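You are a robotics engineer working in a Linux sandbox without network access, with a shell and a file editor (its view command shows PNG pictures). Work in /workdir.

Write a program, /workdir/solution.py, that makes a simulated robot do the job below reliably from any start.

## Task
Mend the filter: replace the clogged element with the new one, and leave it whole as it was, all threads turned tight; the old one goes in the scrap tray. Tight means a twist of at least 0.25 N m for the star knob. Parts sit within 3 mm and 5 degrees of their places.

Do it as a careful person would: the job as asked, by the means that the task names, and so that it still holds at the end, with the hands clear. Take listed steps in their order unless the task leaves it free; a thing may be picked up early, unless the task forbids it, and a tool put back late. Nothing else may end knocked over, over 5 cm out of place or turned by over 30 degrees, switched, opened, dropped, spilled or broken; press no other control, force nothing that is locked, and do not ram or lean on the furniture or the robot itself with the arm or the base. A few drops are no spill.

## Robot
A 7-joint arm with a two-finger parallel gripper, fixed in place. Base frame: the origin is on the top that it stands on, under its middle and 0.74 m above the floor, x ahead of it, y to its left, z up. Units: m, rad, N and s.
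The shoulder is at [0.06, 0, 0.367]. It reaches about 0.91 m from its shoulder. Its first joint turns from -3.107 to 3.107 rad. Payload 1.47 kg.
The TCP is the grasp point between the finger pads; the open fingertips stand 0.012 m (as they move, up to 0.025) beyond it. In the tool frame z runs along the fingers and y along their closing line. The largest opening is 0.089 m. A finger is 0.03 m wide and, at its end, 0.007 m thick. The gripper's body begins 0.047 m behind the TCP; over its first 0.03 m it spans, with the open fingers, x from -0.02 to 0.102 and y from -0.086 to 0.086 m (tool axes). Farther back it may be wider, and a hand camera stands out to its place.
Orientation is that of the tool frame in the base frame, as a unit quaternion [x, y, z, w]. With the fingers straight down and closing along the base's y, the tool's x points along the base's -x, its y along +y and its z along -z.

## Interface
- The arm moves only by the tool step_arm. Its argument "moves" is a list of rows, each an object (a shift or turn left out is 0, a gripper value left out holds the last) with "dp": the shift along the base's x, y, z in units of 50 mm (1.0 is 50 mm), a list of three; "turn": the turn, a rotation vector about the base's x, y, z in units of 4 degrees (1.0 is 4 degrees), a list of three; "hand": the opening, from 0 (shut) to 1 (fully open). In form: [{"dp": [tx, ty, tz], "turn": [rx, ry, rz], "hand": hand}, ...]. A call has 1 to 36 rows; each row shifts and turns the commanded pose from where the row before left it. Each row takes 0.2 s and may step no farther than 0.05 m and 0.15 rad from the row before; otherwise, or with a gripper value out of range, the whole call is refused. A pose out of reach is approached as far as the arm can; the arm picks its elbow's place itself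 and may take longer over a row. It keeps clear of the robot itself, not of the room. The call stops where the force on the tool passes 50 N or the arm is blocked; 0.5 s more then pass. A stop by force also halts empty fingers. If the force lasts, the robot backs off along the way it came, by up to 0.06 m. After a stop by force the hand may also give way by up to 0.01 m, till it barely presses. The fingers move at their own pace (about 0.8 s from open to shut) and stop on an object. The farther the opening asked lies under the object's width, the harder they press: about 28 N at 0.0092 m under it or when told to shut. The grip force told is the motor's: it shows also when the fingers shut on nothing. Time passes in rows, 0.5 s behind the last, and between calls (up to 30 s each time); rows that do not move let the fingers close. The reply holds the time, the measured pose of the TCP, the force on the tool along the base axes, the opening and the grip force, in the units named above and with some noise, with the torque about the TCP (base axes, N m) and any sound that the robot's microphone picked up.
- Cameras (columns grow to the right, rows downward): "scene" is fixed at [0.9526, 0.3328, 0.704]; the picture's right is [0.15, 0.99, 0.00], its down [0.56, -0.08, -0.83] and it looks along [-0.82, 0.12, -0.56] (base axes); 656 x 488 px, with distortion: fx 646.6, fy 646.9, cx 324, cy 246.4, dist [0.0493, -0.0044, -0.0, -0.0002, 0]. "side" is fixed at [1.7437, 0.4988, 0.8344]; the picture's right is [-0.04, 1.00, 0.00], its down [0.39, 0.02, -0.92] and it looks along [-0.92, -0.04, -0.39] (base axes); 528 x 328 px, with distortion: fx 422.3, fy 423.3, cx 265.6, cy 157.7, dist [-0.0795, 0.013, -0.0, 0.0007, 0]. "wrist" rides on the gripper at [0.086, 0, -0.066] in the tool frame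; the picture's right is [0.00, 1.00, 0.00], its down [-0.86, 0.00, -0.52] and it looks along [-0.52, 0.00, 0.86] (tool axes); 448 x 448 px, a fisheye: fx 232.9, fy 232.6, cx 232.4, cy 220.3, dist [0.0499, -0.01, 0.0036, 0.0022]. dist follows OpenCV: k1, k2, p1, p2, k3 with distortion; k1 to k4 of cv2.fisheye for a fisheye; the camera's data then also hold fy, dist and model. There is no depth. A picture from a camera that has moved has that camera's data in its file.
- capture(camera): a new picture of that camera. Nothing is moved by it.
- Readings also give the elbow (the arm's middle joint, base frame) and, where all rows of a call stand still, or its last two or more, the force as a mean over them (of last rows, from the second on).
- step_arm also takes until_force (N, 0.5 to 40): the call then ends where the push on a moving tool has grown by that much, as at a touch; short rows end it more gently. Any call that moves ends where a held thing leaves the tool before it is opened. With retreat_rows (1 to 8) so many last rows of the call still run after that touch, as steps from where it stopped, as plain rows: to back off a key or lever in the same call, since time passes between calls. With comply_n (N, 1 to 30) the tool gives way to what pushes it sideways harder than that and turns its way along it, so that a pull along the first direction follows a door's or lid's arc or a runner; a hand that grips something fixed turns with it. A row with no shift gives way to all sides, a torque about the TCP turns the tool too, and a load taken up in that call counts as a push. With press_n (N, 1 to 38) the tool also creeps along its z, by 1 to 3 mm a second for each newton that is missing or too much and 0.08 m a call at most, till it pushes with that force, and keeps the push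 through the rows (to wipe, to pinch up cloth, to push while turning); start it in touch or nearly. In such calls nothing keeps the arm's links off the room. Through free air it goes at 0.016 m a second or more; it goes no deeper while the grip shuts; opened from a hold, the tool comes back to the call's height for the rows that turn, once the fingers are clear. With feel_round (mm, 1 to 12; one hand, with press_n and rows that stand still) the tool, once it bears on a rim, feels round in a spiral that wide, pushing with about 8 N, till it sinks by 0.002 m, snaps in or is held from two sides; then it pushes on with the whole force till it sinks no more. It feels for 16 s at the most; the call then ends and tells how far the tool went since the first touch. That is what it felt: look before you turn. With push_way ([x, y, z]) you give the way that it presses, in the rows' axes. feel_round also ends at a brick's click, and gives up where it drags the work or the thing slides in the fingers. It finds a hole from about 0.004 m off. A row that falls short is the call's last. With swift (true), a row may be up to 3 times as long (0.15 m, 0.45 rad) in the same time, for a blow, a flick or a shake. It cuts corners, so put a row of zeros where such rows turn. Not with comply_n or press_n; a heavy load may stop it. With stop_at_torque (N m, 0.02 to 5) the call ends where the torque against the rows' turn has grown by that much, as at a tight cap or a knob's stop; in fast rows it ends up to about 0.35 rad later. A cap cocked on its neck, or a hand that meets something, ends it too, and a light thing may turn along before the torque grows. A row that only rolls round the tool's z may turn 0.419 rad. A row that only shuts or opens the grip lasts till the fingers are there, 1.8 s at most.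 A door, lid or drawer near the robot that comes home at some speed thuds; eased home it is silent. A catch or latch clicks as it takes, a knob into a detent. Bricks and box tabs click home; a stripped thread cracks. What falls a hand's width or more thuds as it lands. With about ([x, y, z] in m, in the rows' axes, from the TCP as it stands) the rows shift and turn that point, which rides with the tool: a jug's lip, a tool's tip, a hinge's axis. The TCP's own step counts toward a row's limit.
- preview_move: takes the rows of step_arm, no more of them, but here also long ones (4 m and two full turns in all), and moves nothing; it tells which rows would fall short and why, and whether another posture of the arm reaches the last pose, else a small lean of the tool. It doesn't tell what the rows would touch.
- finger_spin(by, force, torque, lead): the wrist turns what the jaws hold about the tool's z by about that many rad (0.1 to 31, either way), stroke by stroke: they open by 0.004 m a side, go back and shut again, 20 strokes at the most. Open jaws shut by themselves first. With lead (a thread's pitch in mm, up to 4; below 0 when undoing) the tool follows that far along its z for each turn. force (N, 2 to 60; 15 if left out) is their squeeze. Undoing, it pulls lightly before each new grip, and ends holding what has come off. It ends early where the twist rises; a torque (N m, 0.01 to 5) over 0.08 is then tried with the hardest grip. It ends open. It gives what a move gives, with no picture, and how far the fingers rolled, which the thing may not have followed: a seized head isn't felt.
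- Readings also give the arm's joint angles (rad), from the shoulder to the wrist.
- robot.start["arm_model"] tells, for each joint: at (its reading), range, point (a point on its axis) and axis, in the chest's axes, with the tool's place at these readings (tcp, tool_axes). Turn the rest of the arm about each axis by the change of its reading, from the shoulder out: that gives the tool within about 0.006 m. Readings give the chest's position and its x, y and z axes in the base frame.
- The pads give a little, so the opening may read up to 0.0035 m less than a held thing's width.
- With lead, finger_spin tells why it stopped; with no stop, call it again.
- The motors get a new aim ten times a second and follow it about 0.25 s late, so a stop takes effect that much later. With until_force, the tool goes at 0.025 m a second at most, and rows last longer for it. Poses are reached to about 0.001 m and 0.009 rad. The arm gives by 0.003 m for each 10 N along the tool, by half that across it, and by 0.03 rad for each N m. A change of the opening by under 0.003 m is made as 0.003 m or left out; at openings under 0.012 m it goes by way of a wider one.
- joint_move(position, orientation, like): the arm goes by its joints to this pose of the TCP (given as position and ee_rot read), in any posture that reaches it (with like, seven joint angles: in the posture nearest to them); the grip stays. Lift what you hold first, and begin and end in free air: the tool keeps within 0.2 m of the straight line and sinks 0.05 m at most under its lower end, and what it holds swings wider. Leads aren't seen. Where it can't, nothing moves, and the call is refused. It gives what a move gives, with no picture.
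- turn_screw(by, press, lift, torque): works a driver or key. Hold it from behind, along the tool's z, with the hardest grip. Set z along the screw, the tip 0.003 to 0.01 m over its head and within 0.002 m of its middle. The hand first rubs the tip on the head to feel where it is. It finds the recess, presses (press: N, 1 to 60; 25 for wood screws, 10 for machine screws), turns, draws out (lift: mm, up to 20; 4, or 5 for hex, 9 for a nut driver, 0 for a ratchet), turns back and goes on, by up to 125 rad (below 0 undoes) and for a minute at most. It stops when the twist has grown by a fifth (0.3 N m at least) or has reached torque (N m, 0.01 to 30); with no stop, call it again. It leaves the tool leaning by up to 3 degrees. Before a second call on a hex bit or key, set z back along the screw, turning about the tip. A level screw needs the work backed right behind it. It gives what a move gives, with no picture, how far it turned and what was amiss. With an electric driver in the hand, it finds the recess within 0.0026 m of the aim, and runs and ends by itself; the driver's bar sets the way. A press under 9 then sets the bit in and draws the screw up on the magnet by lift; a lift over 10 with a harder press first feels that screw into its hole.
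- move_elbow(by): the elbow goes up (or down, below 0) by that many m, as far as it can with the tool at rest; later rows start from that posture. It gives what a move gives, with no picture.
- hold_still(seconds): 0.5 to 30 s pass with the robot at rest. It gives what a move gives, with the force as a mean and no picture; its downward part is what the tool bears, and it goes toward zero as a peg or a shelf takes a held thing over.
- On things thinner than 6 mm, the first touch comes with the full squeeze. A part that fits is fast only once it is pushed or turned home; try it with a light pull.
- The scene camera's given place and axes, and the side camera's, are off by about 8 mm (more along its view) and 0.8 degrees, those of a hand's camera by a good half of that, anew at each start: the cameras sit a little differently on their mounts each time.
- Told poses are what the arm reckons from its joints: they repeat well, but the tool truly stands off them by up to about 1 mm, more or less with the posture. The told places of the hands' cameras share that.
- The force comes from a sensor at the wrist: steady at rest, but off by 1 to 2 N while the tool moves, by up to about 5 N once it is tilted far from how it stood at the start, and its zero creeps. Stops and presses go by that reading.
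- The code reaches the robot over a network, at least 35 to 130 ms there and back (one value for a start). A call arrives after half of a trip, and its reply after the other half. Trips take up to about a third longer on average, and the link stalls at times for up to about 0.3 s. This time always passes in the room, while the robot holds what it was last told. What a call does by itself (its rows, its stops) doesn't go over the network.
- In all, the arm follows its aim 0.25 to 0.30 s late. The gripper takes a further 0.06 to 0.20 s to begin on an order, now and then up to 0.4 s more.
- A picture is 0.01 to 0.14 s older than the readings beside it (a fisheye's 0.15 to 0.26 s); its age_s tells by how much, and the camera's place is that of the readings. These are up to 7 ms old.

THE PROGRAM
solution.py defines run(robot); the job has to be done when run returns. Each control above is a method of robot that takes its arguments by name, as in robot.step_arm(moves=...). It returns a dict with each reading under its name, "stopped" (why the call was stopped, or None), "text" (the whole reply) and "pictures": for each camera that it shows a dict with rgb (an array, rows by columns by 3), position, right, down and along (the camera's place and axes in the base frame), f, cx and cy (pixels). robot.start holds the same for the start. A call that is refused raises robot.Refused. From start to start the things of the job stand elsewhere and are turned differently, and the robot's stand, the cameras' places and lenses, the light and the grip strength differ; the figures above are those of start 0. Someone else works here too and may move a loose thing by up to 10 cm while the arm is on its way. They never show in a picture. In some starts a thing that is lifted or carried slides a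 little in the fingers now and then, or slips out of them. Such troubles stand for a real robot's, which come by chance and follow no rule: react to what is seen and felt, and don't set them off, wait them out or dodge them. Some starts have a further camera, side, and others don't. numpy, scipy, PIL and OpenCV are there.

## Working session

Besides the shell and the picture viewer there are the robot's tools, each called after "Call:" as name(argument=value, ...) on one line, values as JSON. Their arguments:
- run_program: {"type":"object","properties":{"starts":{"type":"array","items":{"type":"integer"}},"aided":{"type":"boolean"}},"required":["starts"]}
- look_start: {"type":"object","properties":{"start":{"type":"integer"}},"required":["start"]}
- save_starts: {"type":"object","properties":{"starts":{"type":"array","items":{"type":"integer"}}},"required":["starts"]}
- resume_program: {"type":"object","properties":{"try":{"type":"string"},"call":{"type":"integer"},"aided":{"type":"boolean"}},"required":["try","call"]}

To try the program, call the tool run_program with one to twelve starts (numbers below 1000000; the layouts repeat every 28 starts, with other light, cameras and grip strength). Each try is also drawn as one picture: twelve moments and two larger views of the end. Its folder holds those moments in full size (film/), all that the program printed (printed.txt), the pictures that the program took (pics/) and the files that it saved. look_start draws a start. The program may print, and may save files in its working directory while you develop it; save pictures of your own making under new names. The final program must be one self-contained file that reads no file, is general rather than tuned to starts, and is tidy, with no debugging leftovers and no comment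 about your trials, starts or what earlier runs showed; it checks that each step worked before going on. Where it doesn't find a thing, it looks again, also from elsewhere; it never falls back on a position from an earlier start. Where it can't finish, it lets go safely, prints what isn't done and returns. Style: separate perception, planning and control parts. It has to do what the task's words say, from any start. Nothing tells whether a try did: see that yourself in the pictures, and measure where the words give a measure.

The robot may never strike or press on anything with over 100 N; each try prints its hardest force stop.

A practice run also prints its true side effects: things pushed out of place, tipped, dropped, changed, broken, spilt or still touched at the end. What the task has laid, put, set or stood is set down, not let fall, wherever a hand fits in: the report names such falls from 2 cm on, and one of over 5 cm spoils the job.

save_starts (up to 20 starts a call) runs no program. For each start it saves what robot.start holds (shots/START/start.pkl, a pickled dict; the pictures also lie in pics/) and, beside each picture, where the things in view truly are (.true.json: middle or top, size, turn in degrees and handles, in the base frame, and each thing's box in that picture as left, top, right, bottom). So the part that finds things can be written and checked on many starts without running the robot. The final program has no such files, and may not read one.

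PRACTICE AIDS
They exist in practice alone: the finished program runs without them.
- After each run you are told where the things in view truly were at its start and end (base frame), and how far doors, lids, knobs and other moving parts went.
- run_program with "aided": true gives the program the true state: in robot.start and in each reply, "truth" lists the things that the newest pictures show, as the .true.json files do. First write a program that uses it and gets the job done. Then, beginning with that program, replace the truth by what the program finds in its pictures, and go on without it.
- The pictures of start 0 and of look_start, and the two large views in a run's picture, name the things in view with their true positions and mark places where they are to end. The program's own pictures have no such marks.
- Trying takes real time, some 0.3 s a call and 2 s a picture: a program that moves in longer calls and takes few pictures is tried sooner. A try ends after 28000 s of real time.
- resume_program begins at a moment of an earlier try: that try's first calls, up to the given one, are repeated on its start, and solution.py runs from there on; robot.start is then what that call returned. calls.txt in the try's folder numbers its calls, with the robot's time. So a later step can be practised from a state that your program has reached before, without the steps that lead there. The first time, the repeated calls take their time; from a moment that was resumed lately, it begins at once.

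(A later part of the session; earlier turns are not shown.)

```bash
cd /workdir && ls && ls src && wc -l src/* && cat dev/build.py
```

```text
card.png
dev
pics
runs
sheet0.png
sheet12.png
sheet24.png
shots
solution.py
src
src_v1
src_v2
src_v3
src_v4
src_v5
src_v6
src_v7
src_v8
start0
survey.py
v.png
v2.png
a_head.py
b_models.py
c_view.py
d_find.py
e_plan.py
f_arm.py
g_job.py
   79 src/a_head.py
  174 src/b_models.py
  237 src/c_view.py
  280 src/d_find.py
  406 src/e_plan.py
  127 src/f_arm.py
  491 src/g_job.py
 1794 total
import glob,sys,re
src=''.join(open(f).read() for f in sorted(glob.glob('/workdir/src/[a-z]_*.py')))
if 'dev' in sys.argv: src+=open('/workdir/dev/logger.py').read()
else: src=re.sub(r'(?m)^ *note\(.*\n','',src)
compile(src,'solution.py','exec')
open('/workdir/solution.py','w').write(src); print(len(src.splitlines()),'lines')
```

```bash
cd /workdir && cat src/g_job*
```

```text
class Lost(Exception):
    """A part is not where it was taken to be: it has slipped, or was moved."""


class Hand:
    """Takes parts, carries them and sets them down."""

    def __init__(self, arm, bench):
        self.arm, self.bench = arm, bench
        self.part = None  # what is held
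        self.grip = None  # its pose in the tool frame

    def way_to(self, target, gap=None):
        held = None if self.part is None else (self.part, self.grip)
        return route(self.bench, self.arm.aim, target, self.arm.gap if gap is None else gap, held)

    def can_come_down_to(self, tool, gap=None):
        with suppress(Trouble):
            return self.arm.can_follow(self.way_to(tool.shifted(0.10 * UP), gap) + [tool])
        return False

    def travel(self, target, gap=None):
        arm = self.arm
        arrived = arm.follow(self.way_to(target, gap), gap=gap, still=2)
        self.check_hold()
        if not arrived:
            raise Trouble(f"the arm did not get through: {arm.stopped or 'out of reach'}")
        arm.trim()

    def go_aloft(self, target):
        """Goes with an empty hand to a pose high over the bench, where the arm takes its usual posture again."""
        arm = self.arm
        arm.follow(self.way_to(target, FULL_GAP), gap=FULL_GAP)
        if arm.stopped or arm.pose.p[2] < ROD_TOP + 0.05:
            raise Trouble(f"the arm did not get up: {arm.stopped or 'out of reach'}")
        arm.jump(target)

    def check_hold(self):
        """Raises Lost if the held part has slipped out, so that the fingers shut on nothing or on the bare rod."""
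        arm, part = self.arm, self.part
        if part is not None and arm.gap < part.grip_width - 0.005:
            arm.set_gap(0)
            if arm.gap < 2 * ROD_RADIUS + 0.004:
                note("SLIPPED", part.name, arm.pose.p)
                self.part, self.bench.parts[part] = None, Pose(at(arm.pose.p, 0))
                arm.set_gap(opening_for(part))
                raise Lost

    def grasp(self, part, pose, tool):
        """Feels its way down to the tool pose and shuts the fingers on the part, taken to be at that pose."""
        arm = self.arm
        if not arm.feel(tool.p, 4):
            arm.set_gap(0)
            if abs(arm.gap - part.grip_width) < 0.005:
                grip = arm.pose.inverse() @ pose
                centred = grip.shifted(-grip.to_outer(part.pinch_z * UP) * [0, 1, 0])
                self.part, self.grip = part, centred
                self.bench.parts.pop(part, None)
                return
            note("MISSED", part.name, arm.gap)
            arm.set_gap(opening_for(part))
        note("NO GRIP", part.name, (arm.pose.p - tool.p) * 1e3)
        self.bench.failed_grips.append(tool)
        raise Lost

    def let_go(self):
        """Opens the fingers and draws them clear."""
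        part, pose = self.part, self.arm.pose @ self.grip
        self.arm.set_gap(opening_for(part))
        self.part, self.bench.parts[part] = None, pose
        top = pose.to_outer(part.hull())[:, 2].max()
        self.arm.lift(max(top + 0.045 - self.arm.aim.p[2], 0.02), still=2)

    def take_from_rod(self, part, goals=()):
        pose = self.bench.parts[part]
        tool = best_grip(self.bench, part, pose, goals)
        self.travel(Pose(at(tool.p, max(ROD_TOP, pose.p[2] + part.height) + 0.05), tool.R), opening_for(part))
        self.grasp(part, pose, tool)
        self.draw_off_rod()

    def rise_over_rod(self, tool):
        """The shift from that pose to where the held part clears the rod, even if it has slid."""
        return (ROD_TOP + self.part.slide + 0.008 - (tool @ self.grip).p[2]) * UP

    def draw_off_rod(self):
        arm = self.arm
        stuck = arm.feel(arm.aim.p + self.rise_over_rod(arm.aim), 12)
        self.check_hold()
        if stuck:
            raise Trouble(f"the {self.part.name} does not come off the rod")

    def take_from_bench(self, part, goals=()):
        """Takes a standing part, and looks at it afresh twice on the way down."""
        arm, bench = self.arm, self.bench
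        for rise, half, least in ((0.10, 0.04, CONFIRMED), (0.045, 0.012, CONFIRMED_CLOSE)):
            known = bench.parts[part]
            tool = best_grip(bench, part, known, goals)
            self.travel(tool.shifted(rise * UP), opening_for(part))
            pose = find_standing(part, [arm.wrist_view()], known.p, half, bench, least)
            note("look", part.name, pose and (pose.p - known.p) * 1e3, np.degrees(stance(tool)[3:]))
            if pose is None and bench.failures_at(tool) < 2:
                bench.failed_grips.append(tool)
                raise Lost
            bench.parts[part] = pose or known
        tool = tool.shifted(bench.parts[part].p - known.p)
        arm.move(tool.shifted(0.035 * UP))
        self.grasp(part, bench.parts[part], tool)

    def turn_up(self, part):
        """Takes a part that has fallen and sets it down on bare bench, as near upright as one grip allows."""
        lying = self.bench.parts[part]
        part = FALLEN[part] if lying.tilt > 0.5 else part
        grips = turning_grips(self.bench, part, lying)[:20]
        if part in ELEMENTS and abs(lying.axis[2]) < 0.1:
            grips += end_grips(self.bench, part, lying)
        for tool, gripped, pose, tilt in grips:
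            if self.can_come_down_to(tool, opening_for(gripped)):
                note("TURN", part.name, np.degrees([pose.tilt, tilt]), np.degrees(stance(tool)[3:]), 'r%.2f pinch %.3f w %.3f' % (stance(tool)[1], gripped.pinch_z, gripped.grip_width))
                self.travel(tool.shifted(0.10 * UP), opening_for(gripped))
                self.grasp(gripped, pose, tool)
                return self.park(tilt)
        return self.drag_clear(part)

    def drag_clear(self, part):
        """Rolls or draws a fallen part, under the shut fingertips, away from what hinders a grip."""
        arm = self.arm
        for tool, shift in drags(self.bench, part, self.bench.parts[part]):
            if self.can_come_down_to(tool, 0.0):
                note("DRAG", part.name, shift, np.degrees(stance(tool)[3:]))
                self.travel(tool.shifted(0.10 * UP), 0.0)
                if arm.lower(tool.p, 2.5) is not None:
                    arm.follow(line(arm.aim, arm.aim.shifted(shift), 0.002), press_n=4)
                    arm.aim = arm.pose
                return
        raise Trouble(f"the hand finds no way to get at the fallen {part.name}")

    def set_down(self, places, ground, tilt=0.0):
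        """Sets the held part down at one of the places. False, with the part still held, if none will do."""
        arm, part = self.arm, self.part
        cost, tool = best_setting(self.bench, part, self.grip, places, tilt)
        if not np.isfinite(cost) or not self.can_come_down_to(tool):
            return False
        self.travel(tool.shifted(0.10 * UP))
        place = at(part.middle(tool @ self.grip), places[0][2])
        if not shows_bare(arm.wrist_view(), place, part.radius + 0.015, ground, (part, self.grip)):
            note("NOT BARE")
            return False
        height = arm.lower(tool.p)
        note("stand", part.name, height, np.degrees(stance(tool)[3:]))
        self.check_hold()
        if height is None:
            return False
        if height < part.slide + 0.003:
            self.grip = arm.pose.inverse() @ (tool @ self.grip)
            self.let_go()
            return True
        if ground == "bench":  # nothing is in the way, so the part has swung in the fingers
            self.set_down_below()
            raise Lost
        return False

    def set_down_below(self):
        """Lowers the held part till it bears on something, and lets go."""
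        self.arm.feel(at(self.arm.aim.p, 0.02))
        self.let_go()

    def park(self, tilt=0.0):
        """Sets the held part down on bare bench."""
        spots = free_spots(self.bench, self.part, self.bench.axis)
        if not any(self.set_down([spot], "bench", tilt) for spot in islice(spots, 40)):
            raise Trouble(f"there is no room to set the {self.part.name} down")

    def empty(self):
        """Sets down whatever is held: on bare bench or, failing that, straight below."""
        if self.part is not None:
            pose = self.arm.pose @ self.grip
            if not self.bench.on_rod(pose) or pose.p[2] > ROD_TOP + self.part.slide:
                with suppress(Trouble, Lost):
                    self.park((least_tilt(self.part, self.grip) or (0.0,))[0])
        if self.part is not None:
            self.set_down_below()

    def bring_over_rod(self, tool):
        """Brings the held part over the rod's tip, on its way to that tool pose."""
        above = tool.shifted(self.rise_over_rod(tool))
        self.travel(above)
        self.arm.move(above)
        self.check_hold()

    def put_on_rod(self):
        """Lowers the held part over the rod. True if it then sits on its seat."""
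        arm, part, seat = self.arm, self.part, self.bench.seat_of(self.part)
        cost, tool = best_setting(self.bench, part, self.grip, [seat])
        if not np.isfinite(cost):
            return False
        self.bring_over_rod(tool)
        height = arm.lower(tool.p, 4)
        note("seat", part.name, height, (arm.pose.p - tool.p) * 1e3, np.degrees(stance(tool)[3:]))
        self.check_hold()
        for _ in range(2):
            if height is not None and height > 0.006:
                arm.feel_for_hole()
                note("FELT", (arm.pose.p - tool.p) * 1e3, arm.stopped)
                self.check_hold()
                arm.move(arm.aim.shifted(0.0015 * UP))
                height = arm.lower(at(arm.aim.p, tool.p[2]), 4)
                self.check_hold()
        if height is None or height > part.slide + 0.003:
            self.draw_off_rod()
            return False
        self.let_go()
        return self.sits_home(part)

    def sits_home(self, part):
        """Measures by touch, with a finger on either side of the rod, whether the part is down on its seat."""
        arm, gap, seat = self.arm, 0.015, self.bench.seat_of(part)
        top = seat + (part.height + fingertip_reach(gap)) * UP
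        above = at(seat, max(top[2] + 0.02, ROD_TOP + 0.045))
        self.travel(tool_pose(above, azimuth(seat)), gap)
        height = arm.lower(top, 3, 0.005)
        note("probe", part.name, None if height is None else height * 1e3)
        arm.move(Pose(above, arm.aim.R))
        self.bench.parts[part] = Pose(seat + (height or 0.0) * UP)
        return height is not None and abs(height) < 0.002


class Screwing:
    """Turns the star knob off the rod and on again, in strokes of the wrist."""
    STROKE = np.radians(240)
    RISE = PITCH * STROKE / (2 * np.pi) * UP
    MOST_STROKES = 18
    SNUG, TIGHT, ASKED = 0.15, 0.35, 0.6  # N m; TIGHT is the task's 0.25 with room for the sensor's noise

    def __init__(self, hand):
        self.hand, self.arm, self.bench = hand, hand.arm, hand.bench

    def thread_holds(self):
        """Pulls lightly at the knob. If the thread doesn't hold it, it ends lifted."""
        start = self.arm.aim
        holds = self.arm.feel(start.p + 0.008 * UP, 5, 0.002)
        self.hand.check_hold()
        if holds:
            self.arm.move(start)
        return holds

    def regrip(self, back=0.0, level=None):
        """Opens, rolls back by that angle to the rod's axis at that level, and shuts again."""
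        self.arm.set_gap(0.05)
        if back:
            self.arm.roll(back, at(self.bench.axis, level) - self.arm.aim.p, still=1)
        self.arm.set_gap(0)
        self.hand.check_hold()

    def undo(self):
        """Ends with the knob in the hand, clear of the rod. The grips on the way measure the rod's axis."""
        arm, hand, knob = self.arm, self.hand, self.bench.parts[KNOB]
        yaw = azimuth(knob.p) - self.STROKE / 2
        tool = grip_pose(KNOB, knob, yaw + wrap(knob.yaw + np.pi / 12 - yaw, np.pi / 6), 0)
        hand.travel(tool.shifted(0.04 * UP), opening_for(KNOB))
        hand.grasp(KNOB, knob, tool)
        grips, first_axis = [], self.bench.axis
        for _ in range(self.MOST_STROKES):
            grips.append((arm.pose, arm.force))
            arm.roll(self.STROKE, self.RISE)
            grips.append((arm.pose, arm.force))
            if not self.thread_holds():
                note("undone", len(grips) // 2, arm.gap, (self.bench.axis - first_axis) * 1e3)
                return hand.draw_off_rod()
            self.bench.shift_axis(axis_from_grips(grips, first_axis))
            self.regrip(-self.STROKE, arm.aim.p[2])
        raise Trouble("the star knob does not come off")

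    def start_thread(self, tool):
        """Sets the held knob on the rod's tip and turns it till the thread holds it."""
        arm = self.arm
        for attempt in range(4):
            self.hand.bring_over_rod(tool)
            height = arm.lower(tool.p, 2.5, 0.012)
            note("knob down", None if height is None else height * 1e3, arm.force)
            self.hand.check_hold()
            if height is None:
                break
            if attempt % 2:
                self.regrip()  # let go for a moment, a cocked knob settles straight
            arm.roll(-self.STROKE, -self.RISE, stop_at_torque=self.SNUG)
            if self.thread_holds():
                return True
            note("NOT CAUGHT")
        self.hand.draw_off_rod()
        return False

    def tighten(self):
        """Tightens the knob, then grips it afresh and measures the twist that it bears. True if that is enough."""
        arm = self.arm
        arm.spin_home(self.ASKED)
        idle = arm.torque[2]
        arm.set_gap(0)
        arm.roll(-np.radians(4), still=2)
        twist = arm.torque[2] - idle
        note("twist", twist)
        print(f"The star knob bears a twist of {twist:.2f} N m.")
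        return twist > self.TIGHT

    def do_up(self):
        """Screws the held knob on. True if it then is tight and down on the bowl."""
        arm, hand, axis = self.arm, self.hand, self.bench.axis
        tool = setting_pose(KNOB, hand.grip, at(axis, ROD_TOP), azimuth(axis) + self.STROKE / 2)
        in_line = abs(stance(tool)[4]) < 0.04 and np.linalg.norm((tool.p - axis)[:2]) < 0.004
        if not in_line or not self.start_thread(tool):
            return False
        for stroke in range(1, self.MOST_STROKES):
            self.regrip(self.STROKE, max(ROD_TOP - stroke * self.RISE[2], KNOB.seat_z) + KNOB.grip_z)
            if not arm.roll(-self.STROKE, -self.RISE, stop_at_torque=self.SNUG):
                break
        note("snug", stroke + 1, arm.stopped, (arm.pose @ hand.grip).p[2])
        tight = any(self.tighten() for _ in range(3))
        note("tight", tight, arm.stopped)
        hand.let_go()
        return tight and hand.sits_home(KNOB)


class Job:
    """The steps in their order. Each tells whether it has worked."""
    MOST_TRIES, MOST_TROUBLES = 12, 2

    def __init__(self, robot):
        self.arm = Arm(robot)
        self.bench = self.hand = None
        self.to_do = [("unscrew the star knob", KNOB, self.set_aside),
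                      ("take the bowl off", BOWL, self.set_aside),
                      ("take the brass cap off", CAP, self.set_aside),
                      ("put the clogged element in the scrap tray", OLD, self.scrap),
                      ("fit the new element", NEW, self.fit),
                      ("fit the brass cap", CAP, self.fit),
                      ("fit the bowl", BOWL, self.fit),
                      ("screw the star knob on tight", KNOB, self.screw_on)]

    def filter_guesses(self):
        """Places where the fixed cameras, and then the hand's on a tour, seem to show the filter."""
        arm, home = self.arm, self.arm.aim.p
        for name in arm.fixed_cameras:
            yield from find_filter([arm.fixed_view(name)], least=0.45)
        views = self.look_from(home)
        yield from find_filter(views)
        for place in tour_places(BenchMap(views, home), home):
            yield from find_filter(self.look_from(place))

    def look_from(self, place):
        """Views from that place high over the bench, while that is not yet mapped."""
        above = within_reach(tool_pose(place, azimuth(place) - 0.75 * np.pi))
        self.arm.jump(above)
        return self.arm.look_round(above.p)

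    def measure_filter(self):
        """Finds the filter and calibrates the hand's camera on it. Gives the knob's pose and views from high above."""
        arm = self.arm
        for guess in self.filter_guesses():
            high = self.look_from(at(guess, SURVEY_HEIGHT))
            for place in find_filter(high, guess, 0.12, least=0.22):
                if calibrate(high, place)[2] > 0.5:
                    error, knob, share = calibrate(high + arm.look_round(at(place, 0.21), -1), place)
                    note("calibrated", knob.p, share)
                    if share > 0.5:
                        arm.mount_error = error
                        return knob, high
                    arm.lift(SURVEY_HEIGHT - 0.21)
        raise Trouble("the filter was not found")

    def survey(self):
        """Maps the bench round the filter, and finds the tray and the new element."""
        knob, views = self.measure_filter()
        chart = BenchMap(views, knob.p)
        self.bench = bench = Bench(find_base(views, at(knob.p, 0)), chart, chart.leaflet())
        self.hand = Hand(self.arm, bench)
        bench.parts = {part: Pose(bench.seat_of(part)) for part in (OLD, CAP, BOWL)} | {KNOB: knob}
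        bench.tray = find_tray(views, knob.p, 0.5) or self.search_tray(knob.p)
        bench.parts[NEW] = find_standing(NEW, views, knob.p, 0.45, bench) or self.search(NEW, knob.p)
        note("survey", knob.p, bench.tray.p, bench.parts[NEW].p)

    def look_round(self, place):
        """Views from that place. The tray, which may have been shifted, is measured afresh where it is near."""
        bench = self.bench
        self.hand.go_aloft(tool_pose(place, azimuth(place) - 0.75 * np.pi))
        views = self.arm.look_round(place)
        if bench.tray is not None and np.linalg.norm((bench.tray.p - place)[:2]) < 0.22:
            bench.tray = find_tray(views, bench.tray.p, 0.15) or bench.tray
        return views

    def search_tray(self, near):
        for place in outlook_places(self.bench, near):
            if tray := find_tray(self.look_round(place), place, 0.4):
                return tray
        raise Trouble("the scrap tray was not found")

    def search(self, part, near):
        """Looks for the part from above that point, then from places round it, and measures it from close by."""
        for place in outlook_places(self.bench, near):
            pose = find_part(part, self.look_round(place), place, 0.3, self.bench)
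            if pose and np.linalg.norm((nearer := outlook_over(self.bench, pose.p)) - place) > 0.12:
                pose = find_part(part, self.look_round(nearer), pose.p, 0.08, self.bench)
            note("SEARCH", part.name, pose and part.middle(pose), pose and np.degrees(pose.tilt))
            if pose:
                return pose
        raise Trouble(f"the {part.name} was not found")

    def look_for(self, part):
        self.bench.parts[part] = self.search(part, part.middle(self.bench.parts[part]))

    def take(self, part, goals=()):
        if self.bench.on_rod(self.bench.parts[part]):
            if part == KNOB:
                Screwing(self.hand).undo()
            else:
                self.hand.take_from_rod(part, goals)
        elif self.bench.stands(part):
            self.hand.take_from_bench(part, goals)
        else:
            self.hand.turn_up(part)
            raise Lost

    def set_aside(self, part):
        if not self.bench.stands(part) or self.bench.room_round(part) < 0.03:
            self.take(part)
            self.hand.park()
        return True

    def scrap(self, part):
        bench = self.bench
        if not bench.in_tray(part):
            self.take(part, bench.tray_places())
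            if not self.hand.set_down(bench.tray_places(), "tray"):
                self.hand.park()
                bench.tray = self.search_tray(bench.tray.p)
                return False
            views = self.look_round(outlook_over(bench, bench.tray.p))
            bench.parts[part] = find_part(part, views, bench.parts[part].p, 0.1, bench) or bench.parts[part]
            note("in tray", bench.in_tray(part), bench.tray.to_inner(bench.parts[part].p) * 1e3)
        return bench.in_tray(part)

    def fit(self, part):
        self.take(part, [self.bench.seat_of(part)])
        return self.hand.put_on_rod()

    def screw_on(self, part):
        self.take(part, [at(self.bench.axis, ROD_TOP)])
        return Screwing(self.hand).do_up()

    def carry_out(self, part, step):
        """Tries a step till it has worked. Between tries the part is set down and looked for afresh."""
        troubles = 0
        for attempt in range(self.MOST_TRIES):
            try:
                with suppress(Lost):
                    if attempt:
                        self.hand.empty()
                        self.look_for(part)
                    if step(part):
                        return
            except Trouble as trouble:
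                note("TROUBLE", trouble)
                troubles += 1
                if troubles > self.MOST_TROUBLES:
                    raise trouble
        raise Trouble(f"the {part.name} could not be brought to its place")

    def do(self):
        self.survey()
        while self.to_do:
            self.carry_out(*self.to_do[0][1:])
            self.to_do.pop(0)

    def back_off(self):
        """Sets down what is held and draws the hand clear."""
        if self.hand is not None:
            self.hand.empty()
        self.arm.lift(0.08)


def run(robot):
    job = Job(robot)
    try:
        job.do()
        print("The filter is mended.")
    except (Trouble, robot.Refused) as reason:
        note("GAVE UP", reason)
        print(f"Stopped, since {reason}. Not done: " + "; ".join(words for words, _, _ in job.to_do) + ".")
    finally:
        with suppress(robot.Refused):
            job.back_off()
```

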